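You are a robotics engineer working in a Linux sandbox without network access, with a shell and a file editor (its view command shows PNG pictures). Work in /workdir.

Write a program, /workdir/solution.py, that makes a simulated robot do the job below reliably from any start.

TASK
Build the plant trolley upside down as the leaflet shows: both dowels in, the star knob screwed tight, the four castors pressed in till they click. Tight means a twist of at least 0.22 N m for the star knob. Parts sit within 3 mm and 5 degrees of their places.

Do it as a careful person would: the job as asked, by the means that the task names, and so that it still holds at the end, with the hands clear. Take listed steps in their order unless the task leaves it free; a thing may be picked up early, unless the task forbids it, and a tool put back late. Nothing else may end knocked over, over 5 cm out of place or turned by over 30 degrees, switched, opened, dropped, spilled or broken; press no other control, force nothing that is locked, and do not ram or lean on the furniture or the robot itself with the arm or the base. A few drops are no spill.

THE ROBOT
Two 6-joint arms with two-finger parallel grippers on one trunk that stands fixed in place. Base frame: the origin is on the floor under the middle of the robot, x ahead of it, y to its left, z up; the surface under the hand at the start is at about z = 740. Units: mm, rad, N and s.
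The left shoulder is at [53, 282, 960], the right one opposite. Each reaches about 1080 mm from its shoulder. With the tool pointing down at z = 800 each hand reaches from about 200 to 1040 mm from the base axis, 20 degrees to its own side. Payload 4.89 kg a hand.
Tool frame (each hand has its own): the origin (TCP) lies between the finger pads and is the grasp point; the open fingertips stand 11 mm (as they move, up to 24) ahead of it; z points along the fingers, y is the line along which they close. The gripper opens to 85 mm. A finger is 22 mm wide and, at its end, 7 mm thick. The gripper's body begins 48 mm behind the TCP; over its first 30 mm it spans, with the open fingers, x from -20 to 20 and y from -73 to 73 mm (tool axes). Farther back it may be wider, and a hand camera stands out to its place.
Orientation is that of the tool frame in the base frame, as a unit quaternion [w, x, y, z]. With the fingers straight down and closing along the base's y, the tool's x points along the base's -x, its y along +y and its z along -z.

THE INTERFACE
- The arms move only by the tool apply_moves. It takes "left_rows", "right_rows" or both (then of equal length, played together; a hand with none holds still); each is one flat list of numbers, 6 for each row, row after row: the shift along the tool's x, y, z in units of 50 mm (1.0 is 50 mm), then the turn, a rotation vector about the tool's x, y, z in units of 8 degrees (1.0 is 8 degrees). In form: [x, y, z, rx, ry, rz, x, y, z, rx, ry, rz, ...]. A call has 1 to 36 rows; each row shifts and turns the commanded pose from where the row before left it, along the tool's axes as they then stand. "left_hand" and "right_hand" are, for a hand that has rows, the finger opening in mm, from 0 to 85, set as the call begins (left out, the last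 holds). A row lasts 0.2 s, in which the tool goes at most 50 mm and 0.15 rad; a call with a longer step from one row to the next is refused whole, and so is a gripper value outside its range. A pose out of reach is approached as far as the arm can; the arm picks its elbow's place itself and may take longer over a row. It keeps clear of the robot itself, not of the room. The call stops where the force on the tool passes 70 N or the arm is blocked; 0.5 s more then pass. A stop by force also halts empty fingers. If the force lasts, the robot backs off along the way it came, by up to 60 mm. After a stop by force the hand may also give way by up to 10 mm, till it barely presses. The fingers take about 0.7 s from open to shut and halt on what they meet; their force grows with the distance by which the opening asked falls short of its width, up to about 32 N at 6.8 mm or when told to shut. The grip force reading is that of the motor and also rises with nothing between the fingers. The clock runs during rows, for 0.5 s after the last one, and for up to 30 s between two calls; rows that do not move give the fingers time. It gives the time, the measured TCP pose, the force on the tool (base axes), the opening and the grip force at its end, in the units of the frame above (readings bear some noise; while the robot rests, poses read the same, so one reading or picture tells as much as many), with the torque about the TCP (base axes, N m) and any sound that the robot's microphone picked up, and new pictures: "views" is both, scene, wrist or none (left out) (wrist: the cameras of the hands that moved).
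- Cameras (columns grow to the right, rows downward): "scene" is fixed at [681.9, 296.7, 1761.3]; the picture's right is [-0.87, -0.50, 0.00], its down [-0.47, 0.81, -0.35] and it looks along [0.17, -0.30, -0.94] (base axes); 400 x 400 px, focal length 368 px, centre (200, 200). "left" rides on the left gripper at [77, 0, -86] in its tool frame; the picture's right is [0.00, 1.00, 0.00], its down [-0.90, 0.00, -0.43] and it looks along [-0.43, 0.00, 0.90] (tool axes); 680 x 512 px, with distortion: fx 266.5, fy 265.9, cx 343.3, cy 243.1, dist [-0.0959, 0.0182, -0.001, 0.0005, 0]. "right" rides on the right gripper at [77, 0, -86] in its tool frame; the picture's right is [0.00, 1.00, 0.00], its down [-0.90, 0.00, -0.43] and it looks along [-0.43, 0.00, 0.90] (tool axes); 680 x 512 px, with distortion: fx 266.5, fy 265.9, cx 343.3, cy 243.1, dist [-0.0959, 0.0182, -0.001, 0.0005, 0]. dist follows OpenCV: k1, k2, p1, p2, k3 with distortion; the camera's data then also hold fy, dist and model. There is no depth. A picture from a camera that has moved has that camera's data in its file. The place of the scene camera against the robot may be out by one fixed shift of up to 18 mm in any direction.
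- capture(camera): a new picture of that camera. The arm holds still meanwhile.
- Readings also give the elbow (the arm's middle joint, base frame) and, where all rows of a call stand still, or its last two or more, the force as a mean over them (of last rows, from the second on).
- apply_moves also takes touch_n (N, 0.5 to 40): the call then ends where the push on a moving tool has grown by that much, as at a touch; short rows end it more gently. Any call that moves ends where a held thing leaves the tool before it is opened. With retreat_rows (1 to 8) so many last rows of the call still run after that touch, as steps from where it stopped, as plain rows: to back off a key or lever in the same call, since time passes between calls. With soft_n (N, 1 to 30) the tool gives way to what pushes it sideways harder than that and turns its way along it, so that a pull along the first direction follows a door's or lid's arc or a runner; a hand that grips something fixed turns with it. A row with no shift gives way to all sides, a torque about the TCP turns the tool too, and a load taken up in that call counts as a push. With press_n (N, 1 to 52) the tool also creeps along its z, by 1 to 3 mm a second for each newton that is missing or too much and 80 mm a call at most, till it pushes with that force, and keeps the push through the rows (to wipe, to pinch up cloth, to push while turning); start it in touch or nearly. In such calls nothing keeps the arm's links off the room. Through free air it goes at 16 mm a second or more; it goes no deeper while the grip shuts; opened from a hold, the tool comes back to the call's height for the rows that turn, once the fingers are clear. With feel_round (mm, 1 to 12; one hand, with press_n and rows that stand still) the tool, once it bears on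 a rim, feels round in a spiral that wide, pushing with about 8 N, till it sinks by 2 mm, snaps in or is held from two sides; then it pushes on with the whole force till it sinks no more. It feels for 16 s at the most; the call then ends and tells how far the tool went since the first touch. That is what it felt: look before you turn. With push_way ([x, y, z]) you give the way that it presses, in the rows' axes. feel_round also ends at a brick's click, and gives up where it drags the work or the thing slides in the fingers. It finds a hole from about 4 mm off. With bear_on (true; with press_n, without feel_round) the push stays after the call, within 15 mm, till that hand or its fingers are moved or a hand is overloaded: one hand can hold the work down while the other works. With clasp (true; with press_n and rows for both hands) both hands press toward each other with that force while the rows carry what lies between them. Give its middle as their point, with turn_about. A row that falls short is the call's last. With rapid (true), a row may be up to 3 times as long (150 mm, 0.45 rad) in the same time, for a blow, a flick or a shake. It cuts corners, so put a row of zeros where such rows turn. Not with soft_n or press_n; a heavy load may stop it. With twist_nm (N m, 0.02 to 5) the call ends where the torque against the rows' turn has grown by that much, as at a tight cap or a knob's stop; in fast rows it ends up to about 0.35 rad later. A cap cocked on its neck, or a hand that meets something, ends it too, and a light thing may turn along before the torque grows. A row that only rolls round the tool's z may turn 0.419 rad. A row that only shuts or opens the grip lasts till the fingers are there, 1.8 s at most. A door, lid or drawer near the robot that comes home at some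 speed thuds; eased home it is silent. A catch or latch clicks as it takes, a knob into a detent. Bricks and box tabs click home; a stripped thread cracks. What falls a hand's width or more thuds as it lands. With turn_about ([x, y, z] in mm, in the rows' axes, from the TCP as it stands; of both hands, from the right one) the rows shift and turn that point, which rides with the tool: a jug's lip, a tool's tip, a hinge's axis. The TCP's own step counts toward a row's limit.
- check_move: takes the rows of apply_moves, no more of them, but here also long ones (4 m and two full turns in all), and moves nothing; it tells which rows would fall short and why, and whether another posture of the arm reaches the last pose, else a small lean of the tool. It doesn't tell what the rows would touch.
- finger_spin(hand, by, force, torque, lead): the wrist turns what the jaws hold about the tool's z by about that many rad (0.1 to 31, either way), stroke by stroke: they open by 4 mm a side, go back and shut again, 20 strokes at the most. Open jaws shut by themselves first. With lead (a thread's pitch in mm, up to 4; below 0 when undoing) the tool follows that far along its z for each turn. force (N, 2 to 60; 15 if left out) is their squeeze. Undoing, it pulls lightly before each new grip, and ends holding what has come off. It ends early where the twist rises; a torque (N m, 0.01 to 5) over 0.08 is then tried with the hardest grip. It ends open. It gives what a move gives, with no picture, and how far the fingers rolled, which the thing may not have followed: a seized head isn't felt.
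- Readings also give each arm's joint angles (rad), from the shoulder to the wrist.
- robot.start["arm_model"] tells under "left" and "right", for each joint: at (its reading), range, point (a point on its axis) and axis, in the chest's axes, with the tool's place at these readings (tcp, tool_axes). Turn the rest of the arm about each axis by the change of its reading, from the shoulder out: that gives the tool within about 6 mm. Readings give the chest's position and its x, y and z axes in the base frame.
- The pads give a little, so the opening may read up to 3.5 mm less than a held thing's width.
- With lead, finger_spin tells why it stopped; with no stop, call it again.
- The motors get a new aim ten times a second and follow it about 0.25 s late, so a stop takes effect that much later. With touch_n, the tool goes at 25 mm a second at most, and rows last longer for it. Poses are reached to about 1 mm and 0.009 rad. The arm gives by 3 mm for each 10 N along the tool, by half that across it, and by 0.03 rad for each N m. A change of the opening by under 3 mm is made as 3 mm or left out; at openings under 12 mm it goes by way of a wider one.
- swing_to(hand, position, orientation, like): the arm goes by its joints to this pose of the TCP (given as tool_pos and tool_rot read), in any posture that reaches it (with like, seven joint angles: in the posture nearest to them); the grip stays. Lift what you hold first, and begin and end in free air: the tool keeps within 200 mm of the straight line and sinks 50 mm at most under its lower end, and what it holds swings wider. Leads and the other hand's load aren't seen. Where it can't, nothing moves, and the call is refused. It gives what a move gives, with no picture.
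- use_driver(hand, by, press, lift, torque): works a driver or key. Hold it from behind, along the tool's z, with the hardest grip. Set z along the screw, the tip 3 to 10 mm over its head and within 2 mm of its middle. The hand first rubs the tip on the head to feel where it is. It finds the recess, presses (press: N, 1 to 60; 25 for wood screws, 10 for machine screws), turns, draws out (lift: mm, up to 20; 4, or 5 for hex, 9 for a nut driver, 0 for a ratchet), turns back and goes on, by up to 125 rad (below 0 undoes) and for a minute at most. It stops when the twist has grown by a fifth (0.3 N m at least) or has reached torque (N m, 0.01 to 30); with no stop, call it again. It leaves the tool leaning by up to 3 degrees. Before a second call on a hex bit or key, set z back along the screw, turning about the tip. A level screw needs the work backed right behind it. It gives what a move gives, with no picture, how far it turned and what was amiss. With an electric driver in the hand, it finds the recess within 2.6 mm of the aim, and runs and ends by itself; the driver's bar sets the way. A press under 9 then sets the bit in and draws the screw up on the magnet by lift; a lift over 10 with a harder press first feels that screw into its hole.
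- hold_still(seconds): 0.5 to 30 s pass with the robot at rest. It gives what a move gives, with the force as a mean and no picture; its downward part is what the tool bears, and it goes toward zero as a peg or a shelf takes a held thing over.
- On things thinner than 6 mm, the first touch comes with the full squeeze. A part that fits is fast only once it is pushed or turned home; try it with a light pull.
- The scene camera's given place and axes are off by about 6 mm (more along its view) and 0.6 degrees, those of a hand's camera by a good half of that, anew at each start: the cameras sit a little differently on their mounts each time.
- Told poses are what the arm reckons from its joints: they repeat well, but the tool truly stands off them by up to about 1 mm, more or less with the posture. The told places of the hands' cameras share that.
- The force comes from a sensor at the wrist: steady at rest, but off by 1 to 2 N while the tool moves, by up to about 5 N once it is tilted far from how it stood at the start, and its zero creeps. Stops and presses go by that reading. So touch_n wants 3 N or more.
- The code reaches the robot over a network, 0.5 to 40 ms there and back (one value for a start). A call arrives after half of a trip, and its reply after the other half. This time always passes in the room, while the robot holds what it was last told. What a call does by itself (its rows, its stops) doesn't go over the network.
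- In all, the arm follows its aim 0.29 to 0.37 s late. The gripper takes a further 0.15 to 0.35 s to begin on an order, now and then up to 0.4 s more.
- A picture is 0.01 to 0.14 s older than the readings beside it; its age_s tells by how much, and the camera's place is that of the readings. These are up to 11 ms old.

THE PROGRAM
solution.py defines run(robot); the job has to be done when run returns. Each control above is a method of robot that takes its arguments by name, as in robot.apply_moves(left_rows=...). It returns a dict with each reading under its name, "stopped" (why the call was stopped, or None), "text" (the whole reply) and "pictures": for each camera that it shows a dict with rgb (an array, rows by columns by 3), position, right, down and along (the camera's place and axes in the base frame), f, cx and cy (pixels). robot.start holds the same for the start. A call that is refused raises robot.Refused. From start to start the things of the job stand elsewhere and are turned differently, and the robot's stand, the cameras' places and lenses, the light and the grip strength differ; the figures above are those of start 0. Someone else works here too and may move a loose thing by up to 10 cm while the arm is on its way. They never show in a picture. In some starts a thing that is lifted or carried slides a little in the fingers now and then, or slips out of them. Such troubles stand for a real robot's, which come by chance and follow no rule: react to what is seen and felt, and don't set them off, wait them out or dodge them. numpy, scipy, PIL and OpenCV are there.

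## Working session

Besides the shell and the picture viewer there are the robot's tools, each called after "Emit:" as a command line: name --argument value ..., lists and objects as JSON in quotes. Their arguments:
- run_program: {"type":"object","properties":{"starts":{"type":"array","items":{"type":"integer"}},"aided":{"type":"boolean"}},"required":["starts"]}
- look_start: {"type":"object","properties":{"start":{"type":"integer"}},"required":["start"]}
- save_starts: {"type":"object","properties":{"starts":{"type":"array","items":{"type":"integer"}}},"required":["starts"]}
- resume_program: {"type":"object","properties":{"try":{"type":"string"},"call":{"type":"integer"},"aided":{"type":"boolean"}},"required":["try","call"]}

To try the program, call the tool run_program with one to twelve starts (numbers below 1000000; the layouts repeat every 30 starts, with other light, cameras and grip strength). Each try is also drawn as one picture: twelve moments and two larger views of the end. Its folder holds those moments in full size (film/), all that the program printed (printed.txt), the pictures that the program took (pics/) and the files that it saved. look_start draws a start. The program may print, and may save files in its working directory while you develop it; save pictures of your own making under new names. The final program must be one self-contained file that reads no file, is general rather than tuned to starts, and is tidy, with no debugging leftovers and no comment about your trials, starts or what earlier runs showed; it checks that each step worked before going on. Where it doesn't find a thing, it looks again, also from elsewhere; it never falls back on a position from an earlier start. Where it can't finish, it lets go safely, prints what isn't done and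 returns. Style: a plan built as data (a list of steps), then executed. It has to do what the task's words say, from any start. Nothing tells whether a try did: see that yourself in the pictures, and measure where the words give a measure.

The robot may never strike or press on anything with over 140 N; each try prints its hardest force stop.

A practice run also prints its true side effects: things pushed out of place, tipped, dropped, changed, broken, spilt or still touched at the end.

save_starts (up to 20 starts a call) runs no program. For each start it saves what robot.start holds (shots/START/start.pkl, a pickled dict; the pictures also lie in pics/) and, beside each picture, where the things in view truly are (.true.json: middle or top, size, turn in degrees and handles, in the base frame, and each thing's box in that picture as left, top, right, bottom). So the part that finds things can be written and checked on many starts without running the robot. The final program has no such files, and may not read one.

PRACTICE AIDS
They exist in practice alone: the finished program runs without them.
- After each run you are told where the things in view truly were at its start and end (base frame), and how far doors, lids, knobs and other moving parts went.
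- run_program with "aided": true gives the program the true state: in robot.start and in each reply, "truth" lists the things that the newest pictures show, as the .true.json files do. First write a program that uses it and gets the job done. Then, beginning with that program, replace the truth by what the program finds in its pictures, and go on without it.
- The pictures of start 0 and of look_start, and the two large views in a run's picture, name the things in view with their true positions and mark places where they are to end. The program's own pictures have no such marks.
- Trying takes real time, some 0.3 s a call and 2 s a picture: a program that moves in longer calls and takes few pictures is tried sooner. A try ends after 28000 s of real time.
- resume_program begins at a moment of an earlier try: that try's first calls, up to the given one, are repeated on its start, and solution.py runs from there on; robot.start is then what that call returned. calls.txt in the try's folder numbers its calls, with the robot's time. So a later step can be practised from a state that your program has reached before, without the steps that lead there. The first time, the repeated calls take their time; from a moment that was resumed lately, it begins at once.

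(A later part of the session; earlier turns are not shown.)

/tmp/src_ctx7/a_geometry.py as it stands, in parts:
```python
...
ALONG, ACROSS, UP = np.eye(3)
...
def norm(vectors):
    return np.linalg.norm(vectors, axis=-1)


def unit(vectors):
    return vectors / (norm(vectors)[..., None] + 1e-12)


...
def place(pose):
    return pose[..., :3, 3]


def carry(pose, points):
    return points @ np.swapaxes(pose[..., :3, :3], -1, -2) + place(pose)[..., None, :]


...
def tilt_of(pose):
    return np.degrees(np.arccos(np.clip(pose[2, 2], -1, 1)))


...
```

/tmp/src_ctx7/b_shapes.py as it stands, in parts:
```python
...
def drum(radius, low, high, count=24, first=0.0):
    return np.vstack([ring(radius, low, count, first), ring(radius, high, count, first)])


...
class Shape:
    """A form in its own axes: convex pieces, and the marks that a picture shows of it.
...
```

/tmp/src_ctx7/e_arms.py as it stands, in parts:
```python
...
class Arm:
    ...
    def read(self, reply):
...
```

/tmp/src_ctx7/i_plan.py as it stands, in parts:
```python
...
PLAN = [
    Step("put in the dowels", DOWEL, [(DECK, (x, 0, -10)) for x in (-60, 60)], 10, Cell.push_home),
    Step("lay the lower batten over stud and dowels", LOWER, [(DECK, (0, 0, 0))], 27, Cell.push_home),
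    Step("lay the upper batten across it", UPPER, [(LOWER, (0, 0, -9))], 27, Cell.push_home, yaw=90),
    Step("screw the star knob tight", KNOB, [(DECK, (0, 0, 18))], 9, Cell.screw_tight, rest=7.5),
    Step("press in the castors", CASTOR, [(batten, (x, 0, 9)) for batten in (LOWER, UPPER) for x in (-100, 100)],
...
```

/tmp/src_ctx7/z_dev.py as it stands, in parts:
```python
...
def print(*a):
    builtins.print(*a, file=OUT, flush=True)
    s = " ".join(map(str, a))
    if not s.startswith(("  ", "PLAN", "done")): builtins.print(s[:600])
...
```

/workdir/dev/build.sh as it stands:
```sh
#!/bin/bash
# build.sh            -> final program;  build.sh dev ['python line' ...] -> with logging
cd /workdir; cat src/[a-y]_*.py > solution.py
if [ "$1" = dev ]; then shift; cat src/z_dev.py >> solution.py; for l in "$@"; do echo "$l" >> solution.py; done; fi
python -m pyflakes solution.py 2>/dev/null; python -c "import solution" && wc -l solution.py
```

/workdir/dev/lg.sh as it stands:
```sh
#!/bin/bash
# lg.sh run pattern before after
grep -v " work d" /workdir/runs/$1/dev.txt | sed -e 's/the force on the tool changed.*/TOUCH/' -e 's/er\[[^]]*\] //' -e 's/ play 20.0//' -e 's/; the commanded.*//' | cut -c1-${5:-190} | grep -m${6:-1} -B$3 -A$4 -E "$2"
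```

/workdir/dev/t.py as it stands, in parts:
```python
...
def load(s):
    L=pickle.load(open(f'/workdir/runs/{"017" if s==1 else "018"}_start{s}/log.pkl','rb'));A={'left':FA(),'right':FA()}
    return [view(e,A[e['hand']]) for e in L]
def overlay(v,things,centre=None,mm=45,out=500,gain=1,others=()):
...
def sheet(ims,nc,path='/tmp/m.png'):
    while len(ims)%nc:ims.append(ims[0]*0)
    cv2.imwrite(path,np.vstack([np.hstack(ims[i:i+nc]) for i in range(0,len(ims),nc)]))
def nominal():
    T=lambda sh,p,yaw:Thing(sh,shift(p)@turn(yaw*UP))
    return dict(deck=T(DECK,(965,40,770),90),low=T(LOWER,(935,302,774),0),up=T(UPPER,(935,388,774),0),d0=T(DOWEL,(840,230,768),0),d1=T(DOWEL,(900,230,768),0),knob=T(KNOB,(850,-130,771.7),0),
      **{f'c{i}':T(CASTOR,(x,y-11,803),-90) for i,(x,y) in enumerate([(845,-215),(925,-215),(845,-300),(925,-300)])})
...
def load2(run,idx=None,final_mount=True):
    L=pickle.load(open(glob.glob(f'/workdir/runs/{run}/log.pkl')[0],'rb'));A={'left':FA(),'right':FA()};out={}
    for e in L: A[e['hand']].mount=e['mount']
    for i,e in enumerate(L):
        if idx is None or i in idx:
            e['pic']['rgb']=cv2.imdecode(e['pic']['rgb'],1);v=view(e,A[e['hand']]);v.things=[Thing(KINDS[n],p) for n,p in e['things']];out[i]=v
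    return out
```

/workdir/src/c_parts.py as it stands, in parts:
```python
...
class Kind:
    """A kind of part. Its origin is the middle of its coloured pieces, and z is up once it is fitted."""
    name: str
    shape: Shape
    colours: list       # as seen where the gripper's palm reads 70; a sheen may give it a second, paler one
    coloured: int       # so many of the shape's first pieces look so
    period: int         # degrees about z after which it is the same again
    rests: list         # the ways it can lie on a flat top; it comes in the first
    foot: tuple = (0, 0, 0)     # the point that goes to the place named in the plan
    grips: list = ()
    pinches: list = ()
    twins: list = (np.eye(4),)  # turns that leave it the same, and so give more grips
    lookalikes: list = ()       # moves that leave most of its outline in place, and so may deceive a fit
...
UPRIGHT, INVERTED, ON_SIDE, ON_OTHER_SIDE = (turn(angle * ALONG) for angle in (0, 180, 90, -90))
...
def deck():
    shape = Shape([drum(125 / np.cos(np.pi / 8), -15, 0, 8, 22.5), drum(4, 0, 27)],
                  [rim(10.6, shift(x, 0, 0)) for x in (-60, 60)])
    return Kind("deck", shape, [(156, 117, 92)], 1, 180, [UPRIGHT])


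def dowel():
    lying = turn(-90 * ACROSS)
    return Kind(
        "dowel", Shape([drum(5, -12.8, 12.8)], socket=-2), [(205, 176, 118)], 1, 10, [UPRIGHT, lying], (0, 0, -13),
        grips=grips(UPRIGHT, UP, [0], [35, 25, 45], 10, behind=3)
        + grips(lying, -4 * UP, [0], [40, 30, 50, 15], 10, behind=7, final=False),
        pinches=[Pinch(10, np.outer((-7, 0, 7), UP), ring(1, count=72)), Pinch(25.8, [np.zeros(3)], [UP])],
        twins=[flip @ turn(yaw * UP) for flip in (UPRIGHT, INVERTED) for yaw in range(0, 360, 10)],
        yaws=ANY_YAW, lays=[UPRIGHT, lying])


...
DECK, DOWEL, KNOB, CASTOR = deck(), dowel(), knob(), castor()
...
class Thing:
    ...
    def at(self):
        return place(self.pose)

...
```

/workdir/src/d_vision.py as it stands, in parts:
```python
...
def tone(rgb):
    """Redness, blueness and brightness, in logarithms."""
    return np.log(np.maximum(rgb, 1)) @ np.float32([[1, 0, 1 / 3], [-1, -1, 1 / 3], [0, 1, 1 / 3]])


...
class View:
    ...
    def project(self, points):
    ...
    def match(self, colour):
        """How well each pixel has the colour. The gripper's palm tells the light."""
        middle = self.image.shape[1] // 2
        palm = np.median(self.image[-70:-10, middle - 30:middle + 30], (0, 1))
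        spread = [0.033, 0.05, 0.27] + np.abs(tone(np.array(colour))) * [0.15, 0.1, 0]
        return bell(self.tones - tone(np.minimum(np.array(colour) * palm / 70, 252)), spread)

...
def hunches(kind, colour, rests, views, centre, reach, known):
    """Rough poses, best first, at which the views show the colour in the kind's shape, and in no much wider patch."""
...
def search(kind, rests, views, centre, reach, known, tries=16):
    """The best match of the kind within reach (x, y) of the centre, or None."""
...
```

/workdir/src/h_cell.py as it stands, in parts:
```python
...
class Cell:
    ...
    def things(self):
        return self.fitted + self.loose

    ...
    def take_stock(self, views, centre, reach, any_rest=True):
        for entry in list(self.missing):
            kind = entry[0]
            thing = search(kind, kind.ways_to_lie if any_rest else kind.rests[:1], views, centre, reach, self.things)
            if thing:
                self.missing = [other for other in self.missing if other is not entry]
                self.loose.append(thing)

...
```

```bash
cd /workdir && cat > dev/e24.py <<'EOF'
# the opening survey, replayed on logged views
exec(open('/workdir/dev/t.py').read())
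import os,re
from multiprocessing import Pool
runs=[r for r in sorted(os.listdir('runs')) if r[:3] in sys.argv[1].split(',') and os.path.exists(f'runs/{r}/log.pkl')]
def job(run):
    cv2.setNumThreads(1);t0=time.process_time()
    n=int(re.search(r'missing .* views (\d+)',open(f'runs/{run}/dev.txt').read()).group(1))
    V=load2(run,range(n-8,n));vs=list(V.values());deck=vs[0].things[0];things=[deck];N=list(nominal().values());out=[]
    for kind in [k.kind for k in PLAN for _ in k.places]:
        t=search(kind,kind.rests[:1],vs,deck.at-120*ALONG,(300,560),things)
        if t: things.append(t);e=min(norm(t.at-o.at) for o in N if o.kind is kind);out.append(f"{t.support:.2f}"+(f"(err {e:.0f})" if e>3 else ""))
        else: out.append("NONE")
    return f"{run} {' '.join(out)} {time.process_time()-t0:.0f}s"
with Pool(2) as p:
    for r in p.imap(job,runs): print(r,flush=True)
EOF
OMP_NUM_THREADS=1 timeout 570 python dev/e24.py 031,032
```

```text
031_start124 0.73 0.72 0.90 0.97 0.77 0.70 0.68 0.66 0.67 54s
031_start155 0.71 0.64 0.84 0.94 0.72 0.74 0.74 0.71 0.70 55s
031_start186 0.68 0.71 0.82 0.95 0.78 0.75 0.77 0.74 0.71 51s
031_start31 0.72 0.70 0.88 0.95 0.78 0.77 0.73 0.76 0.70 51s
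031_start62 0.73 0.67 0.84 0.95 0.75 0.72 0.73 0.74 0.71 53s
031_start93 0.73 0.76 0.89 0.95 0.81 0.75 0.72 0.74 0.72 52s
032_start10006 0.68 NONE 0.82 0.93 0.64 0.64 0.63 0.65 0.62 72s
032_start1027 0.69 0.70 0.86 0.94 0.76 0.70 0.68 0.67 0.67 50s
032_start11027 0.69 0.66 0.83 0.95 0.75 0.76 0.75 0.75 0.71 52s
032_start12018 0.73 0.72 0.89 0.95 0.78 0.73 0.72 0.74 0.70 48s
032_start2018 0.72 0.69 0.86 0.94 0.76 0.72 0.75 0.73 0.71 50s
032_start3009 0.71 0.69 0.85 0.95 0.79 0.74 0.76 0.73 0.71 49s
032_start4000 0.73 0.73 0.89 0.95 0.81 0.75 0.75 0.76 0.73 49s
032_start5021 0.69 0.69 0.86 0.96 0.77 0.72 0.72 0.72 0.69 47s
032_start6012 0.70 0.71 0.81 0.92 0.75 0.69 0.68 0.70 0.64 60s
032_start7003 0.72 0.67 0.83 0.95 0.79 0.74 0.75 0.78 0.71 57s
032_start8024 0.72 0.71 0.89 0.97 0.75 0.73 0.71 0.74 0.70 59s
032_start9015 0.73 0.73 0.90 0.96 0.78 0.73 0.75 0.71 0.72 57s
```

```bash
cd /workdir && grep -n "found\|missing" runs/032_start10006/dev.txt | head -30; grep -h "^  missing" runs/03*/dev.txt | cut -d']' -f1 | sort | uniq -c; cat > dev/e18.py <<'EOF'
exec(open('/workdir/dev/t.py').read())
import re
run='032_start10006'
n=int(re.search(r'missing .* views (\d+)',open(f'runs/{run}/dev.txt').read()).group(1))
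V=load2(run,range(n-8,n));vs=list(V.values());deck=vs[0].things[0];things=[deck]
for k in range(2):
    H=hunches(DOWEL,*DOWEL.colours,DOWEL.rests[:1],vs,deck.at-120*ALONG,(300,560),things)
    for sc,p in H[:18]: print(round(sc,2),place(p))
    t=search(DOWEL,DOWEL.rests[:1],vs,deck.at-120*ALONG,(300,560),things);print(t and t.at);things+=[t] if t else []
ims=[]
for v in vs[4:8]:
    ims.append(overlay(v,[],centre=np.array([870,230,770.]),mm=60,out=330))
for v in vs[4:8]:
    v.rgb=np.uint8(np.dstack([v.match(DOWEL.colours[0])*v.off_mat]*3)*255);ims.append(overlay(v,[],centre=np.array([870,230,770.]),mm=60,out=330))
sheet(ims,4)
EOF
rm -f /tmp/m.png; python dev/e18.py
```

```text
4:  found deck [965.4  40.2 770.4] -90.0 0.0 0.85
5:  found dowel [839.1 229.7 769.4] -0.2 0.0 0.68
6:  found dowel [899.3 229.2 768. ] 0.0 0.0 0.71
7:  found lower batten [934.5 301.3 773.7] -0.1 0.0 0.82
8:  found upper batten [935.1 387.5 772.6] -0.1 0.0 0.93
9:  found star knob [ 850.5 -130.   772.1] -0.1 0.0 0.64
10:  found castor [ 925.3 -311.2  803.8] -91.6 0.0 0.64
11:  found castor [ 845.5 -311.2  803.7] -90.0 0.0 0.63
12:  found castor [ 925.3 -226.1  803.9] -91.0 0.0 0.65
13:  found castor [ 845.3 -225.9  803.9] -88.3 0.0 0.62
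14:  missing [] views 13 cpu 78
     37   missing [
      3   missing ['castor'
0.33 [1047.86  401.17  777.6 ]
0.33 [1053.86  401.17  769.6 ]
0.32 [818.36 584.17 785.6 ]
0.32 [818.36 576.67 793.6 ]
0.32 [839.36 228.67 769.6 ]
0.32 [818.36 563.17 809.6 ]
0.32 [818.36 570.67 801.6 ]
0.32 [1026.86  399.67  785.6 ]
0.32 [1061.36  402.67  761.6 ]
0.31 [1047.86  372.67  777.6 ]
0.31 [1040.36  399.67  785.6 ]
0.31 [1032.86  401.17  777.6 ]
0.31 [1020.86  398.17  793.6 ]
0.3 [818.36 596.17 769.6 ]
0.3 [1040.36  372.67  785.6 ]
0.3 [1055.36  372.67  769.6 ]
0.29 [938.36 402.67 769.6 ]
0.28 [927.86 401.17 793.6 ]
[839.13 229.69 769.45]
0.33 [1047.86  401.17  777.6 ]
0.33 [1053.86  401.17  769.6 ]
0.32 [818.36 584.17 785.6 ]
0.32 [818.36 576.67 793.6 ]
0.32 [818.36 563.17 809.6 ]
0.32 [818.36 570.67 801.6 ]
0.32 [1026.86  399.67  785.6 ]
0.32 [1061.36  402.67  761.6 ]
0.31 [1047.86  372.67  777.6 ]
0.31 [1040.36  399.67  785.6 ]
0.31 [1032.86  401.17  777.6 ]
0.31 [1020.86  398.17  793.6 ]
0.3 [818.36 596.17 769.6 ]
0.3 [1040.36  372.67  785.6 ]
0.3 [1055.36  372.67  769.6 ]
0.29 [938.36 402.67 769.6 ]
0.28 [927.86 401.17 793.6 ]
0.28 [1026.86  374.17  785.6 ]
None
```

View /tmp/m.png

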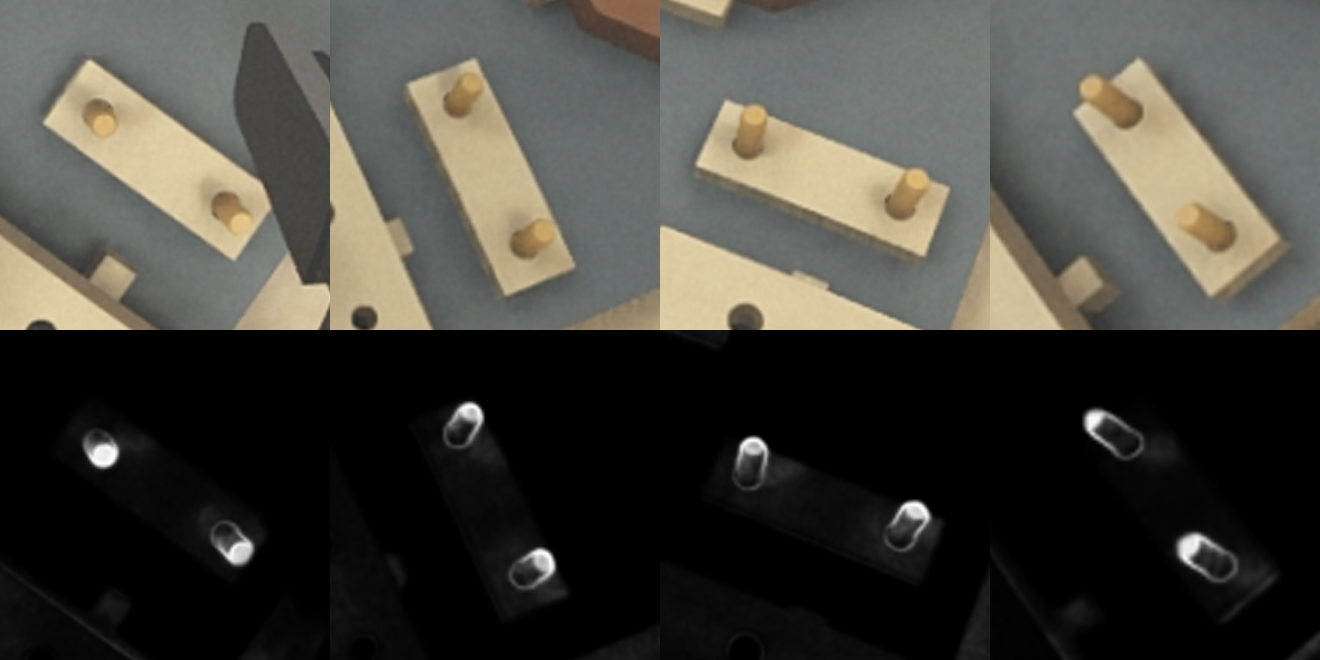

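```bash
cd /workdir && cat > dev/e25.py <<'EOF'
exec(open('/workdir/dev/t.py').read())
import os
rows=[]
for run in sorted(os.listdir('runs')):
    if run[:3] not in('031','032','035') or not os.path.exists(f'runs/{run}/log.pkl'): continue
    V=load2(run,range(5,30));r=[]
    for i,v in V.items():
        if v.e['load']: continue
        for t in v.things:
            if t.kind is DOWEL and t.at[1]>200:
                eye=place(v.camera);d=unit((eye-t.at)*[1,1,0]);steep=unit(eye-t.at)[2]
                px=v.project(np.array([t.at+5*d+6*UP,t.at+12.8*UP]))
                if steep<.9 and norm(eye-t.at)<330 and (px[:,1]<270).all() and (px>5).all() and (px[:,0]<675).all():
                    palm=np.median(v.image[-70:-10,310:370],(0,1));r.append(v.image[px[:,1].round().astype(int),px[:,0].round().astype(int)]/palm*70)
    r=np.array(r);print(run,len(r),np.median(r,0).round().tolist(),tone(np.median(r,0))[0],tone(r[:,0]).std(0));rows+=list(r)
rows=np.array(rows);print(np.median(rows,0),tone(rows).mean(0),tone(rows).std(0),tone(np.array(DOWEL.colours)))
EOF
python dev/e25.py
```

```text
031_start124 1 [[179.0, 142.0, 91.0], [222.0, 193.0, 129.0]] [ 0.23 -0.44  4.89] [0. 0. 0.]
031_start155 1 [[168.0, 132.0, 82.0], [217.0, 197.0, 139.0]] [ 0.24 -0.47  4.8 ] [0. 0. 0.]
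031_start186 1 [[176.0, 139.0, 91.0], [226.0, 193.0, 129.0]] [ 0.23 -0.43  4.87] [0. 0. 0.]
031_start31 1 [[184.0, 144.0, 88.0], [233.0, 202.0, 130.0]] [ 0.25 -0.49  4.89] [0. 0. 0.]
031_start62 1 [[182.0, 142.0, 91.0], [238.0, 205.0, 137.0]] [ 0.25 -0.44  4.89] [0. 0. 0.]
031_start93 1 [[181.0, 145.0, 93.0], [203.0, 196.0, 129.0]] [ 0.22 -0.45  4.9 ] [0. 0. 0.]
032_start10006 1 [[163.0, 127.0, 83.0], [215.0, 178.0, 111.0]] [ 0.25 -0.43  4.78] [0. 0. 0.]
032_start1027 1 [[176.0, 139.0, 87.0], [219.0, 185.0, 119.0]] [ 0.24 -0.46  4.86] [0. 0. 0.]
032_start11027 1 [[183.0, 144.0, 92.0], [233.0, 201.0, 133.0]] [ 0.24 -0.45  4.9 ] [0. 0. 0.]
032_start12018 1 [[182.0, 145.0, 93.0], [234.0, 206.0, 138.0]] [ 0.23 -0.44  4.91] [0. 0. 0.]
032_start2018 1 [[181.0, 140.0, 88.0], [227.0, 200.0, 135.0]] [ 0.26 -0.46  4.87] [0. 0. 0.]
032_start3009 1 [[183.0, 146.0, 98.0], [248.0, 214.0, 147.0]] [ 0.23 -0.4   4.93] [0. 0. 0.]
032_start4000 1 [[217.0, 176.0, 107.0], [244.0, 212.0, 140.0]] [ 0.21 -0.49  5.07] [0. 0. 0.]
032_start5021 1 [[174.0, 142.0, 89.0], [211.0, 182.0, 119.0]] [ 0.21 -0.46  4.87] [0. 0. 0.]
032_start6012 1 [[169.0, 134.0, 84.0], [214.0, 188.0, 126.0]] [ 0.23 -0.46  4.82] [0. 0. 0.]
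032_start7003 1 [[174.0, 136.0, 87.0], [227.0, 198.0, 134.0]] [ 0.25 -0.45  4.85] [0. 0. 0.]
032_start8024 1 [[169.0, 135.0, 87.0], [217.0, 186.0, 123.0]] [ 0.23 -0.44  4.83] [0. 0. 0.]
032_start9015 1 [[203.0, 163.0, 99.0], [244.0, 218.0, 149.0]] [ 0.22 -0.5   5.  ] [0. 0. 0.]
035_start1 1 [[171.0, 138.0, 92.0], [232.0, 202.0, 139.0]] [ 0.22 -0.4   4.87] [0. 0. 0.]
035_start2 2 [[192.0, 153.0, 97.0], [240.0, 207.0, 138.0]] [ 0.23 -0.46  4.95] [0.01 0.   0.04]
035_start3 1 [[189.0, 152.0, 94.0], [224.0, 203.0, 134.0]] [ 0.22 -0.48  4.94] [0. 0. 0.]
035_start5 1 [[169.0, 133.0, 85.0], [219.0, 185.0, 118.0]] [ 0.24 -0.45  4.82] [0. 0. 0.]
035_start6 2 [[179.0, 143.0, 91.0], [224.0, 190.0, 123.0]] [ 0.23 -0.45  4.89] [0.   0.01 0.02]
035_start7 1 [[167.0, 135.0, 85.0], [209.0, 182.0, 120.0]] [ 0.21 -0.47  4.82] [0. 0. 0.]
[[180.15 141.66  90.9 ]
 [225.55 197.25 131.89]] [[ 0.23 -0.45  4.89]
 [ 0.14 -0.41  5.19]] [[0.01 0.02 0.06]
 [0.03 0.03 0.06]] [[ 0.15 -0.4   5.09]]
```

```bash
cd /workdir && python - <<'EOF'
from dev.sub import *
sub("c_parts.py",'''        "dowel", Shape([drum(5, -12.8, 12.8)], socket=-2), [(205, 176, 118)], 1, 10, [UPRIGHT, lying], (0, 0, -13),
''','''        "dowel", Shape([drum(5, -12.8, 12.8)], socket=-2), [(190, 155, 100), (205, 176, 118)], 1, 10,
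        [UPRIGHT, lying], (0, 0, -13),
''')
sub("c_parts.py","# as seen where the gripper's palm reads 70; a sheen may give it a second, paler one","# as seen where the gripper's palm reads 70; in full light it may have a second, paler one")
sub("h_cell.py","        for entry in list(self.missing):\n","        for entry in sorted(self.missing, key=lambda entry: -entry[0].shape.radius):\n")
EOF
sed -i 's/for kind in \[k.kind for k in PLAN for _ in k.places\]:/for kind in sorted([k.kind for k in PLAN for _ in k.places],key=lambda k:-k.shape.radius):/' dev/e24.py
OMP_NUM_THREADS=1 timeout 575 python dev/e24.py 031,032
```

```text
031_start124 0.90 0.97 0.70 0.68 0.66 0.67 0.77 0.74 0.73 61s
031_start155 0.84 0.94 0.74 0.74 0.71 0.70 0.72 0.65 0.71 61s
031_start186 0.82 0.95 0.75 0.77 0.74 0.71 0.78 0.68 0.71 61s
031_start31 0.88 0.95 0.77 0.73 0.76 0.70 0.78 0.72 0.70 62s
031_start62 0.84 0.95 0.72 0.73 0.74 0.71 0.75 0.67 0.72 60s
031_start93 0.89 0.95 0.75 0.72 0.74 0.72 0.81 0.73 0.76 61s
032_start10006 0.82 0.93 0.64 0.63 0.65 0.62 0.64 0.68 0.71 92s
032_start1027 0.86 0.94 0.70 0.68 0.67 0.67 0.76 0.70 0.70 66s
032_start11027 0.83 0.95 0.76 0.75 0.75 0.71 0.75 0.66 0.70 70s
032_start12018 0.89 0.95 0.73 0.72 0.74 0.70 0.78 0.74 0.72 68s
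032_start2018 0.86 0.94 0.72 0.75 0.73 0.71 0.76 0.70 0.72 77s
032_start3009 0.85 0.95 0.74 0.76 0.73 0.71 0.79 0.69 0.71 73s
032_start4000 0.89 0.95 0.75 0.75 0.76 0.73 0.81 0.73 0.73 64s
032_start5021 0.86 0.96 0.72 0.72 0.72 0.69 0.77 0.70 0.69 60s
032_start6012 0.81 0.92 0.69 0.68 0.70 0.64 0.75 0.71 0.72 77s
032_start7003 0.83 0.95 0.74 0.75 0.78 0.71 0.79 0.67 0.73 77s
```

```bash
cd /workdir && cat > dev/e26.py <<'EOF'
# all logged cases of a dowel or knob lying somewhere else than at its start or its place
exec(open('/workdir/dev/t.py').read())
import os
from multiprocessing import Pool
cv2.setNumThreads(1)
for a in sys.argv[1:]: exec(a)
NM={'locating dowel':DOWEL,'star knob':KNOB}
cases=[]
for run in sorted(os.listdir('runs')):
    if run[:3]<'028' or not os.path.exists(f'runs/{run}/log.pkl'): continue
    L=pickle.load(open(f'runs/{run}/log.pkl','rb'));seen=set()
    if not L or 'things' not in L[0] or 'mount' not in L[0]: continue
    for i in range(len(L)-1):
        if L[i].get('load') or L[i+1].get('load') or L[i]['hand']!=L[i+1]['hand']: continue
        for x in L[i]['truth']:
            if x['name'] in NM and any(y['name']==x['name'] and y['centre']==x['centre'] for y in L[i+1]['truth']):
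                c=np.array(x['centre']);key=(x['name'],*np.round(c/3))
                if key in seen or min(norm(c-p) for p in ((840,230,768),(900,230,768),(965,100,773),(965,-20,773),(850,-130,767),(965,40,799),(965,40,806)))<4: continue
                if norm(L[i+1]['p']-c)>300: continue
                seen.add(key);cases.append((run,i,x['name'],c,x['tilt'],x['yaw']))
def go(case):
    run,i,name,c,tilt,yaw=case;V=load2(run,[i,i+1]);vs=list(V.values());k=NM[name];t0=time.process_time()
    known=[t for t in vs[0].things if t.kind is not k or norm(t.at-c)>25]
    o=search(k,k.ways_to_lie,vs,c+[20,-30,0],(220,220),known)
    e=o and norm(carry(o.pose,np.array([[0,0,-5.2*(k is KNOB)]]))[0]-c)
    return bool(o and e<5),f"{run} {i} {name} {c} tilt {tilt} -> "+(f"err {e:.1f} tilt {tilt_of(o.pose):.0f} sup {o.support:.2f}" if o else "NONE")+f" {time.process_time()-t0:.0f}s"
print(len(cases));n=0
for ok,r in Pool(2).imap(go,cases):
    n+=ok
    if not ok: print(r,flush=True)
print(n,'ok')
EOF
OMP_NUM_THREADS=1 timeout 570 python dev/e26.py
```

```text
48
029_start30 25 locating dowel [924.  73. 783.] tilt 0 -> err 246.5 tilt 12 sup 0.69 5s
47 ok
```

```bash
cd /workdir && head -3 runs/034_start19/dev.txt; dev/build.sh dev 'DROPS.update({"dowel":2,"lower batten":1,"upper batten":2,"star knob":1,"castor":3})' 'CHANCE=0.6' 'SEED=46213'; awk 'length>120' src/[a-y]_*.py
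```

```text
  seed 46213
  mount left [2.32, -1.81, -5.8, 0.06, 0.07, -0.11]
  mount right [-5.64, -0.46, 0.65, 0.08, 0.08, 0.19]
1639 solution.py
```

Emit:
run_program --starts '[19,8,9,10]' --aided true

```text
start 19: the program ran to its end; ended at 1185 s after 523 calls; force stops 0; side effects: none; picture: runs/036_start19/film.png
truly, at the start (base frame, mm): lower batten middle [935.0, 302.0, 774.0], turned 0.0 degrees; upper batten middle [935.0, 388.0, 774.0], turned 0.0 degrees; locating dowel middle [840.0, 230.0, 768.0], turned -90.0 degrees; locating dowel middle [900.0, 230.0, 768.0], turned -90.0 degrees; star knob middle [850.0, -130.0, 766.0], turned 0.0 degrees; stem castor middle [845.0, -224.0, 790.0], turned -90.0 degrees; stem castor middle [845.0, -309.0, 790.0], turned -90.0 degrees; stem castor middle [925.0, -224.0, 790.0], turned -90.0 degrees; stem castor middle [925.0, -309.0, 790.0], turned -90.0 degrees; seat cover middle [962.0, -519.0, 798.0], its own corners [[832.0, -636.0, 799.0], [1080.0, -641.0, 799.0], [1087.0, -409.0, 799.0], [839.0, -404.0, 799.0]], 100% lying open; stool seat board middle [960.0, -520.0, 789.0], turned 0.0 degrees
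truly, at the end (base frame, mm): lower batten middle [966.0, 40.0, 779.0], turned -92.0 degrees; upper batten middle [966.0, 40.0, 779.0], turned -3.0 degrees; locating dowel middle [962.0, -20.0, 773.0], turned -109.0 degrees; star knob middle [965.0, 40.0, 799.0], turned 54.0 degrees; stem castor middle [1073.0, 31.0, 806.0], turned -32.0 degrees; stem castor middle [964.0, 134.0, 806.0], turned -137.0 degrees; stem castor middle [965.0, -68.0, 806.0], turned -63.0 degrees; stem castor middle [868.0, 53.0, 806.0], turned 72.0 degrees; seat cover middle [962.0, -519.0, 798.0], its own corners [[832.0, -636.0, 799.0], [1080.0, -641.0, 799.0], [1087.0, -409.0, 799.0], [839.0, -404.0, 799.0]], 100% lying open; stool seat board middle [960.0, -520.0, 789.0], turned 0.0 degrees
truly, parts that move: island right top drawer slides from 0 (shut) to 351 (open) mm: 0 at the start, 0 to 0 on the way, 0 at the end
put in the dowels: PRACTICE DROP of the dowel near [919.  105.4 800.1]
screw the star knob tight: PRACTICE DROP of the star knob near [912.5  27.9 830.6]
press in the castors: the castor has slid too far in the fingers
there is no clear place for the castor
press in the castors: PRACTICE DROP of the castor near [ 924.4 -311.3  824.4]
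press in the castors: PRACTICE DROP of the castor near [926.6   0.  881. ]
press in the castors: PRACTICE DROP of the castor near [902.5 -45.3 838.2]
press in the castors: the castor does not lie as that grip needs it
press in the castors: the castor did not click
press in the castors: the castor does not lie as that grip needs it
calls 523 views 99 cpu 213

start 8: the program ran to its end; ended at 1102 s after 477 calls; force stops 0; side effects: none; picture: runs/036_start8/film.png
truly, at the start (base frame, mm): lower batten middle [935.0, 302.0, 774.0], turned 0.0 degrees; upper batten middle [935.0, 388.0, 774.0], turned 0.0 degrees; locating dowel middle [840.0, 230.0, 768.0], turned -90.0 degrees; locating dowel middle [900.0, 230.0, 768.0], turned -90.0 degrees; star knob middle [850.0, -130.0, 766.0], turned 0.0 degrees; stem castor middle [845.0, -224.0, 790.0], turned -90.0 degrees; stem castor middle [845.0, -309.0, 790.0], turned -90.0 degrees; stem castor middle [925.0, -224.0, 790.0], turned -90.0 degrees; stem castor middle [925.0, -309.0, 790.0], turned -90.0 degrees
truly, at the end (base frame, mm): lower batten middle [966.0, 38.0, 779.0], turned -91.0 degrees; upper batten middle [966.0, 38.0, 779.0], turned -2.0 degrees; locating dowel middle [968.0, 99.0, 773.0], turned -107.0 degrees; locating dowel middle [964.0, -21.0, 773.0], turned -106.0 degrees; star knob middle [965.0, 39.0, 799.0], turned 48.0 degrees; stem castor middle [1073.0, 31.0, 806.0], turned -32.0 degrees; stem castor middle [969.0, -69.0, 806.0], turned -64.0 degrees; stem castor middle [961.0, 133.0, 806.0], turned -136.0 degrees; stem castor middle [868.0, 34.0, 806.0], turned -77.0 degrees; seat cover middle [962.0, -519.0, 798.0], its own corners [[832.0, -636.0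, 799.0], [1080.0, -641.0, 799.0], [1087.0, -409.0, 799.0], [839.0, -404.0, 799.0]], 100% lying open; stool seat board middle [960.0, -520.0, 789.0], turned 0.0 degrees
truly, parts that move: island right top drawer slides from 0 (shut) to 351 (open) mm: 0 at the start, 0 to 0 on the way, 0 at the end
put in the dowels: PRACTICE DROP of the dowel near [918.9 104.9 800. ]
screw the star knob tight: PRACTICE DROP of the star knob near [911.7  27.  830.2]
press in the castors: PRACTICE DROP of the castor near [ 924.8 -312.3  822.9]
press in the castors: PRACTICE DROP of the castor near [ 952.8 -117.2  858.4]
press in the castors: the castor has slid too far in the fingers
press in the castors: PRACTICE DROP of the castor near [776.6 -34.2 788.9]
calls 477 views 91 cpu 174

start 9: the program ran to its end; ended at 1053 s after 468 calls; force stops 0; side effects: none; picture: runs/036_start9/film.png
truly, at the start (base frame, mm): lower batten middle [935.0, 302.0, 774.0], turned 0.0 degrees; upper batten middle [935.0, 388.0, 774.0], turned 0.0 degrees; locating dowel middle [840.0, 230.0, 768.0], turned -90.0 degrees; locating dowel middle [900.0, 230.0, 768.0], turned -90.0 degrees; star knob middle [850.0, -130.0, 766.0], turned 0.0 degrees; stem castor middle [845.0, -224.0, 790.0], turned -90.0 degrees; stem castor middle [845.0, -309.0, 790.0], turned -90.0 degrees; stem castor middle [925.0, -224.0, 790.0], turned -90.0 degrees; stem castor middle [925.0, -309.0, 790.0], turned -90.0 degrees
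truly, at the end (base frame, mm): lower batten middle [964.0, 41.0, 779.0], turned -91.0 degrees; upper batten middle [964.0, 42.0, 779.0], turned 0.0 degrees; locating dowel middle [964.0, 102.0, 773.0], turned -71.0 degrees; star knob middle [963.0, 42.0, 799.0], turned -4.0 degrees; stem castor middle [1072.0, 37.0, 806.0], turned -29.0 degrees; stem castor middle [962.0, -67.0, 806.0], turned -100.0 degrees; stem castor middle [959.0, 135.0, 806.0], turned -135.0 degrees; stem castor middle [862.0, 34.0, 806.0], turned -107.0 degrees; seat cover middle [962.0, -519.0, 798.0], its own corners [[832.0, -636.0, 799.0], [1080.0, -641.0, 799.0], [1087.0, -409.0, 799.0], [839.0, -404.0, 799.0]], 100% lying open; stool seat board middle [960.0, -520.0, 789.0], turned 0.0 degrees
truly, parts that move: island right top drawer slides from 0 (shut) to 351 (open) mm: 0 at the start, 0 to 0 on the way, 0 at the end
put in the dowels: PRACTICE DROP of the dowel near [918.9 105.3 799.1]
screw the star knob tight: PRACTICE DROP of the star knob near [912.6  28.2 831.4]
press in the castors: PRACTICE DROP of the castor near [ 924.5 -310.4  823.1]
press in the castors: PRACTICE DROP of the castor near [ 954.4 -113.3  858.7]
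press in the castors: the hand met something above the castor
press in the castors: PRACTICE DROP of the castor near [769.8 -41.4 778.9]
calls 468 views 89 cpu 163

start 10: the program ran to its end; ended at 1448 s after 608 calls; force stops 0; side effects: none; picture: runs/036_start10/film.png
truly, at the start (base frame, mm): lower batten middle [935.0, 302.0, 774.0], turned 0.0 degrees; upper batten middle [935.0, 388.0, 774.0], turned 0.0 degrees; locating dowel middle [840.0, 230.0, 768.0], turned -90.0 degrees; locating dowel middle [900.0, 230.0, 768.0], turned -90.0 degrees; star knob middle [850.0, -130.0, 766.0], turned 0.0 degrees; stem castor middle [845.0, -224.0, 790.0], turned -90.0 degrees; stem castor middle [845.0, -309.0, 790.0], turned -90.0 degrees; stem castor middle [925.0, -224.0, 790.0], turned -90.0 degrees; stem castor middle [925.0, -309.0, 790.0], turned -90.0 degrees; seat cover middle [962.0, -519.0, 798.0], its own corners [[832.0, -636.0, 799.0], [1080.0, -641.0, 799.0], [1087.0, -409.0, 799.0], [839.0, -404.0, 799.0]], 100% lying open; stool seat board middle [960.0, -520.0, 789.0], turned 0.0 degrees
truly, at the end (base frame, mm): lower batten middle [965.0, 40.0, 779.0], turned -93.0 degrees; upper batten middle [965.0, 40.0, 779.0], turned -3.0 degrees; locating dowel middle [967.0, 100.0, 773.0], turned -108.0 degrees; locating dowel middle [962.0, -20.0, 773.0], turned -108.0 degrees; star knob middle [965.0, 40.0, 799.0], turned -13.0 degrees; stem castor middle [1057.0, 40.0, 806.0], turned 147.0 degrees; stem castor middle [964.0, 134.0, 806.0], turned -138.0 degrees; stem castor middle [871.0, 40.0, 806.0], turned -43.0 degrees; stem castor middle [957.0, -68.0, 806.0], turned -108.0 degrees; seat cover middle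 [962.0, -519.0, 798.0], its own corners [[832.0, -636.0, 799.0], [1080.0, -641.0, 799.0], [1087.0, -409.0, 799.0], [839.0, -404.0, 799.0]], 100% lying open; stool seat board middle [960.0, -520.0, 789.0], turned 0.0 degrees
truly, parts that move: island right top drawer slides from 0 (shut) to 351 (open) mm: 0 at the start, 0 to 0 on the way, 0 at the end
put in the dowels: PRACTICE DROP of the dowel near [919.5 105.1 799.4]
screw the star knob tight: PRACTICE DROP of the star knob near [910.6  29.  832. ]
press in the castors: the castor has slid too far in the fingers
the castor slipped out of the fingers
press in the castors: the castor does not lie as that grip needs it
press in the castors: PRACTICE DROP of the castor near [ 924.7 -227.3  822.7]
press in the castors: PRACTICE DROP of the castor near [927.6  -0.4 868.9]
press in the castors: PRACTICE DROP of the castor near [895.  -52.2 846.2]
press in the castors: the castor has slid too far in the fingers
press in the castors: the castor slipped out of the fingers
press in the castors: the fingers did not get the castor as meant
press in the castors: the fingers did not get the castor as meant
calls 608 views 122 cpu 237
```

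View /workdir/runs/036_start10/film.png

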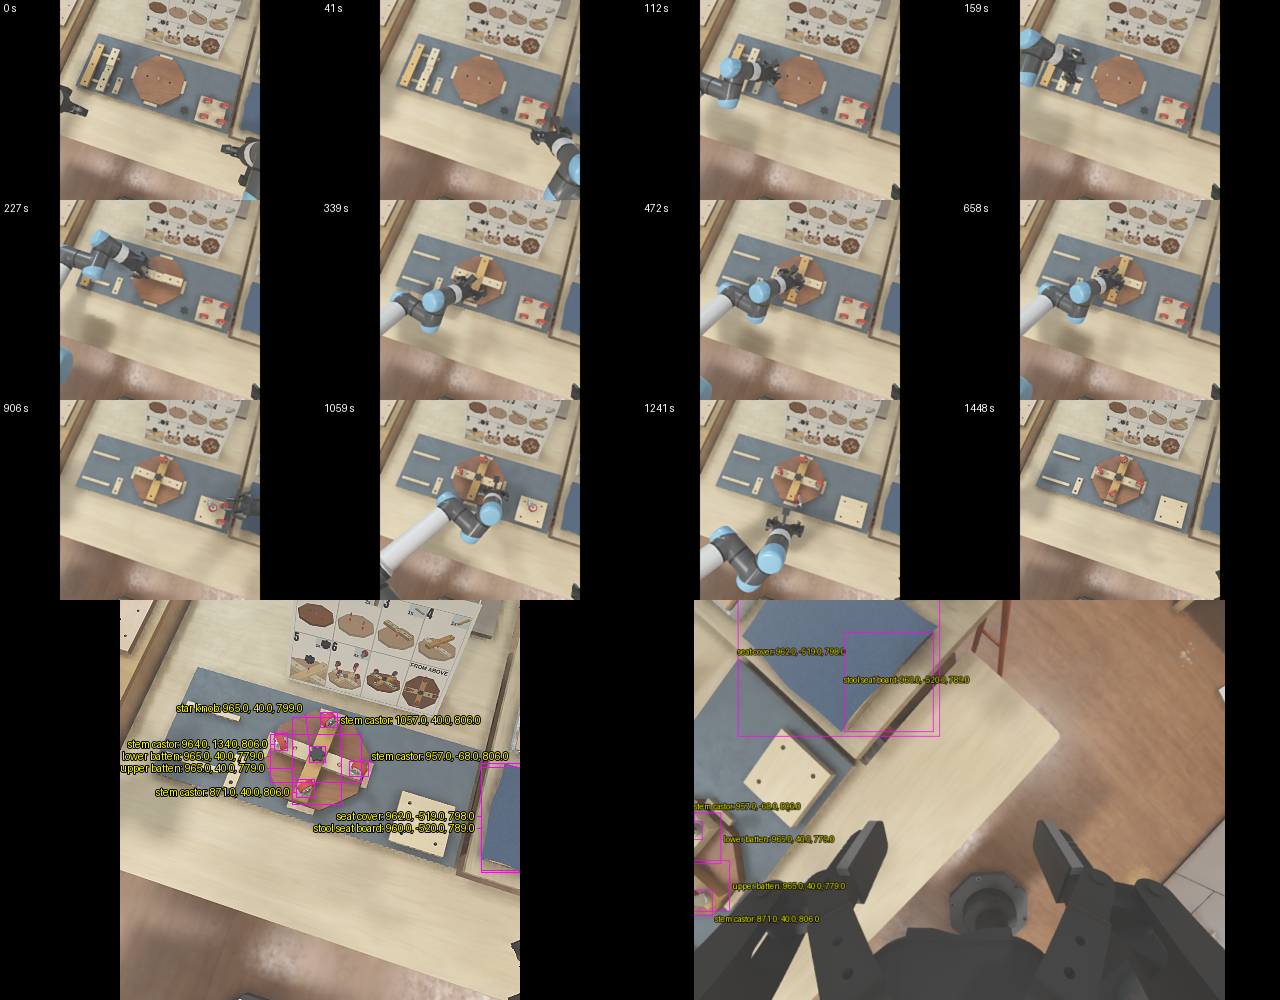

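```bash
cd /workdir && dev/lg.sh 036_start19 "no clear place" 8 14; dev/lg.sh 036_start19 "did not click" 14 14
```

```text
  [307 719s] l  p[1059.8   39.2  821.6] e[0.5 0.  0.8] F[ 7.5 -1.5  1.2]  gap 22.8 spare 9 roll 168  snap
  v56 located castor at [1074.4   30.1  819.5] yaw -32.7 tilt 0.0 sup 0.71 | err [-0.5  0.4  0.4] true yaw -33.0 tilt 0
PLAN castor [ 924.6 -225.6  803.2] right cost 0.37 w 23 gc 0.0 askew 0 | az 89 lean 50 cam 0.8 spare 64 roll -77 -> [960.7 133.6 818.8] az 43 lean 50 cam 0.8 spare 26 roll -165 
  v58 located castor at [ 924.1 -225.9  804.3] yaw -90.0 tilt 0.0 sup 0.80 | err [-0.9 -0.7  1.2] true yaw -90.0 tilt 0
  [325 751s] r jaws=0 p[ 924.5 -235.3  809.4] e[ 0.4 -0.1  0.4] F[0.  1.9 1.3]  gap 22.8 spare 61 roll -76  
  v59 MISTAKEN -> castor at [925.5 101.3 852. ] yaw 42.1 tilt 75.9 sup 0.09 | err [5.5 5.5 8.6] true yaw -138.0 tilt 8 <<<<
  v59 hold d[  0.9  -0.9   3.7 -38.4   0.1 175.8] castor at [925.4 101.4 851.9] yaw 42.3 tilt 75.9 sup 0.67 | err [5.4 5.6 8.5] true yaw -138.0 tilt 8 <<<<
press in the castors: the castor has slid too far in the fingers
there is no clear place for the castor
  [331 766s] r touch_n=5 p[922.1  96.9 829.7] e[0. 0. 0.] F[0.  1.2 1.1]  gap 22.8 spare 70 roll -164 TOUCH
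PLAN castor [ 924.5 -310.7  803.5] right cost 0.40 w 23 gc 0.0 askew 0 | az 89 lean 50 cam 0.8 spare 58 roll -70 -> [960.7 133.6 818.8] az 43 lean 50 cam 0.8 spare 26 roll -165 
  v61 located castor at [ 924.1 -311.2  804.5] yaw -90.4 tilt 0.0 sup 0.75 | err [-0.9 -0.9  1.4] true yaw -90.0 tilt 0
  [343 787s] r jaws=0 p[ 924.3 -320.2  808.8] e[ 0.3  0.2 -0.5] F[-0.3  2.1  1.4]  gap 22.8 spare 55 roll -68  
press in the castors: PRACTICE DROP of the castor near [ 924.4 -311.3  824.4]
PLAN castor [ 923.5 -310.6  804. ] right cost 0.37 w 23 gc 0.0 askew 0 | az 90 lean 50 cam 0.8 spare 57 roll -69 -> [960.7 133.6 818.8] az 43 lean 50 cam 0.8 spare 26 roll -165 
  v65 located castor at [ 923.6 -310.6  804. ] yaw -90.5 tilt 0.0 sup 0.76 | err [-0.4 -0.4  0.9] true yaw -90.0 tilt 0
  [359 825s] r jaws=0 p[ 923.3 -320.2  808.9] e[-0.2 -0.4  0.2] F[0.2 1.4 1.6]  gap 23.3 spare 57 roll -69  
press in the castors: PRACTICE DROP of the castor near [926.6   0.  881. ]
PLAN castor [ 844.7 -310.7  803.3] right cost 0.40 w 23 gc 0.0 askew 0 | az 90 lean 50 cam 0.8 spare 133 roll -66 -> [960.7 133.6 818.8] az 43 lean 50 cam 0.8 spare 26 roll -165 
  v69 located castor at [ 844.2 -310.7  804. ] yaw -90.1 tilt 0.0 sup 0.79 | err [-0.8 -0.5  0.9] true yaw -90.0 tilt 0
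  [378 872s] r jaws=0 p[ 844.2 -320.3  808.1] e[ 0.  -0.3 -0.7] F[-0.4  1.2  1.3]  gap 22.8 spare 132 roll -66  
  [380 878s] r jaws=None p[918.7  97.  861.8] e[-1.9  0.5 -1.1] F[-0.6  1.   0.3]  gap 22.8 spare 73 roll -164  
  v70 hold d[-0.3 -0.2 -0.  -0.   0.   0. ] castor at [927.4 102.7 858.2] yaw -137.1 tilt 0.2 sup 0.67 | err [-1.   0.3  1.1] true yaw -138.0 tilt 0
  v85 located castor at [966.3 -69.3 819.8] yaw -62.5 tilt 0.0 sup 0.71 | err [0.2 0.7 0.7] true yaw -63.0 tilt 0
PLAN castor [856.4 -84.1 767.8] right cost 1.19 w 39.5 gc 0.5 askew 0 | az 101 lean 38 cam -0.6 spare 81 roll 100 -> [871.7  55.  819. ] az -33 lean 52 cam 0.8 spare 48 roll 125 
  [455 1056s] r jaws=85 p[ 866.6 -151.1  845.1] e[-2.8  0.9 -2.1] F[-0.5  1.8  0.7]  gap 85.2 spare 75 roll 105  
  v87 located castor at [855.9 -82.5 766.6] yaw 11.3 tilt 93.4 sup 0.78 | err [-0.9  1.8 -0.6] true yaw 10.0 tilt 94
  [464 1068s] r jaws=0 p[857.3 -92.5 780.7] e[-0.5 -0.1  0.2] F[-1.4  1.5  0.5]  gap 39.6 spare 81 roll 102  
  v88 hold d[ 0.4  0.2 -0.2  0.  -0.1 -0. ] castor at [833.7  79.2 859.8] yaw 57.2 tilt 0.2 sup 0.68 | err [-0.5 -1.7 -2.3] true yaw 58.0 tilt 5 <<<<
  v89 hold d[-0.1  0.1 -0.6  0.  -0.  -0. ] castor at [871.3  54.5 843.2] yaw 57.2 tilt 0.2 sup 0.67 | err [-0.  -1.4 -1.9] true yaw 58.0 tilt 5
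  [473 1084s] r touch_n=5 p[860.4  62.1 841.6] e[0. 0. 0.] F[ 1.1 -0.3  1.7]  gap 39.6 spare 49 roll 125 TOUCH
  [475 1101s] r press_n=8 p[861.9  59.8 834.9] e[0. 0. 0.] F[ 0.8 -0.7  2. ]  gap 39.6 spare 49 roll 126 it sank and bears again, or is held from two sides
  [476 1103s] r  p[862.   59.7 818.9] e[ 0.1 -0.1  0.5] F[ 1.2 -1.   3.1]  gap 39.6 spare 48 roll 126  
  [477 1105s] r  p[861.3  61.  810. ] e[-0.6  1.2 11.7] F[ 1.   1.4 21.5]  gap 39.6 spare 47 roll 126  
  [478 1107s] r  p[861.2  61.2 809.6] e[-0.7  1.4 20.3] F[-0.7 -0.9 34.6]  gap 39.6 spare 45 roll 126  
  [481 1111s] r  p[861.5  59.9 814.2] e[-0.4  0.1 -0.2] F[ 1.1 -0.8  0.1]  gap 39.6 spare 48 roll 126  
  [482 1112s] r  p[861.9  59.9 810.4] e[ 0.   0.1 -0. ] F[ 0.8 -1.3  1.7]  gap 39.6 spare 48 roll 126  
press in the castors: the castor did not click
  [484 1117s] r jaws=None p[729.1  -4.1 795.2] e[ 1.6 -0.2  5.6] F[3.4 1.2 9.2]  gap 39.1 spare 44 roll 143  
  [485 1119s] r  p[728.9  -4.3 794.9] e[ 1.4 -0.3  5.3] F[ 4.8  1.1 20.2]  gap 39.1 spare 45 roll 142  
  [486 1120s] r  p[729.   -4.3 791.8] e[ 1.5 -0.4  2.1] F[ 7.5  0.  24.7]  gap 39.1 spare 42 roll 142  
  v90 MISTAKEN -> castor at [714.9   3.5 790.9] yaw 60.1 tilt 71.8 sup 0.12 | err [-21.   10.7  15.8] true yaw 55.0 tilt 26 <<<<
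  v90 hold d[-19.3   0.   -4.2  -0.   18.2   0. ] castor at [714.8   3.5 790.8] yaw 60.1 tilt 71.8 sup 0.36 | err [-21.1  10.7  15.7] true yaw 55.0 tilt 26 <<<<
  [488 1123s] r touch_n=5 p[724.9  -4.3 770.8] e[0. 0. 0.] F[ 0.2  0.6 -0.7]  gap 39.1 spare 45 roll 142 TOUCH
PLAN castor [710.7   3.4 769.9] right cost 1.00 w 39.5 gc 0.5 askew 0 | az 150 lean 38 cam -0.6 spare 51 roll 142 -> [869.   56.  819.3] az -18 lean 52 cam 0.8 spare 87 roll 144 
  v92 located castor at [709.8   3.1 767.7] yaw 61.0 tilt 90.0 sup 0.14 | err [-19.7   7.5  14.7] true yaw 57.0 tilt 94 <<<<
press in the castors: the castor does not lie as that grip needs it
PLAN castor [727.5  -4.9 751.9] right cost 1.00 w 39.5 gc 0.5 askew 0 | az 148 lean 41 cam -0.7 spare 38 roll 143 -> [869.   56.  819.3] az -18 lean 52 cam 0.8 spare 87 roll 144 
  v94 located castor at [727.1  -4.3 751.8] yaw 58.3 tilt 93.0 sup 0.78 | err [-2.2  0.6 -0.5] true yaw 57.0 tilt 94
  [504 1149s] r jaws=0 p[735.3  -9.1 765.4] e[-0.4  0.4 -0.4] F[0.2 0.8 0. ]  gap 39.6 spare 36 roll 143  
  v95 hold d[ 0.3  0.3 -0.  -0.  -0.6  0. ] castor at [826.5  69.3 859.5] yaw 72.0 tilt 0.5 sup 0.68 | err [-0.3  0.2 -0.6] true yaw 72.0 tilt 2
  v96 hold d[-0.1  0.2  0.1 -0.  -0.2 -0. ] castor at [869.3  55.6 842.6] yaw 72.3 tilt 0.3 sup 0.70 | err [-0.5 -0.5 -0.5] true yaw 72.0 tilt 2
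```

```bash
cd /workdir && cp -r src /tmp/src_ctx8a && dev/build.sh dev 'DROPS.update({"dowel":3,"lower batten":2,"upper batten":2})' 'CHANCE=0.9'
```

```text
1638 solution.py
```

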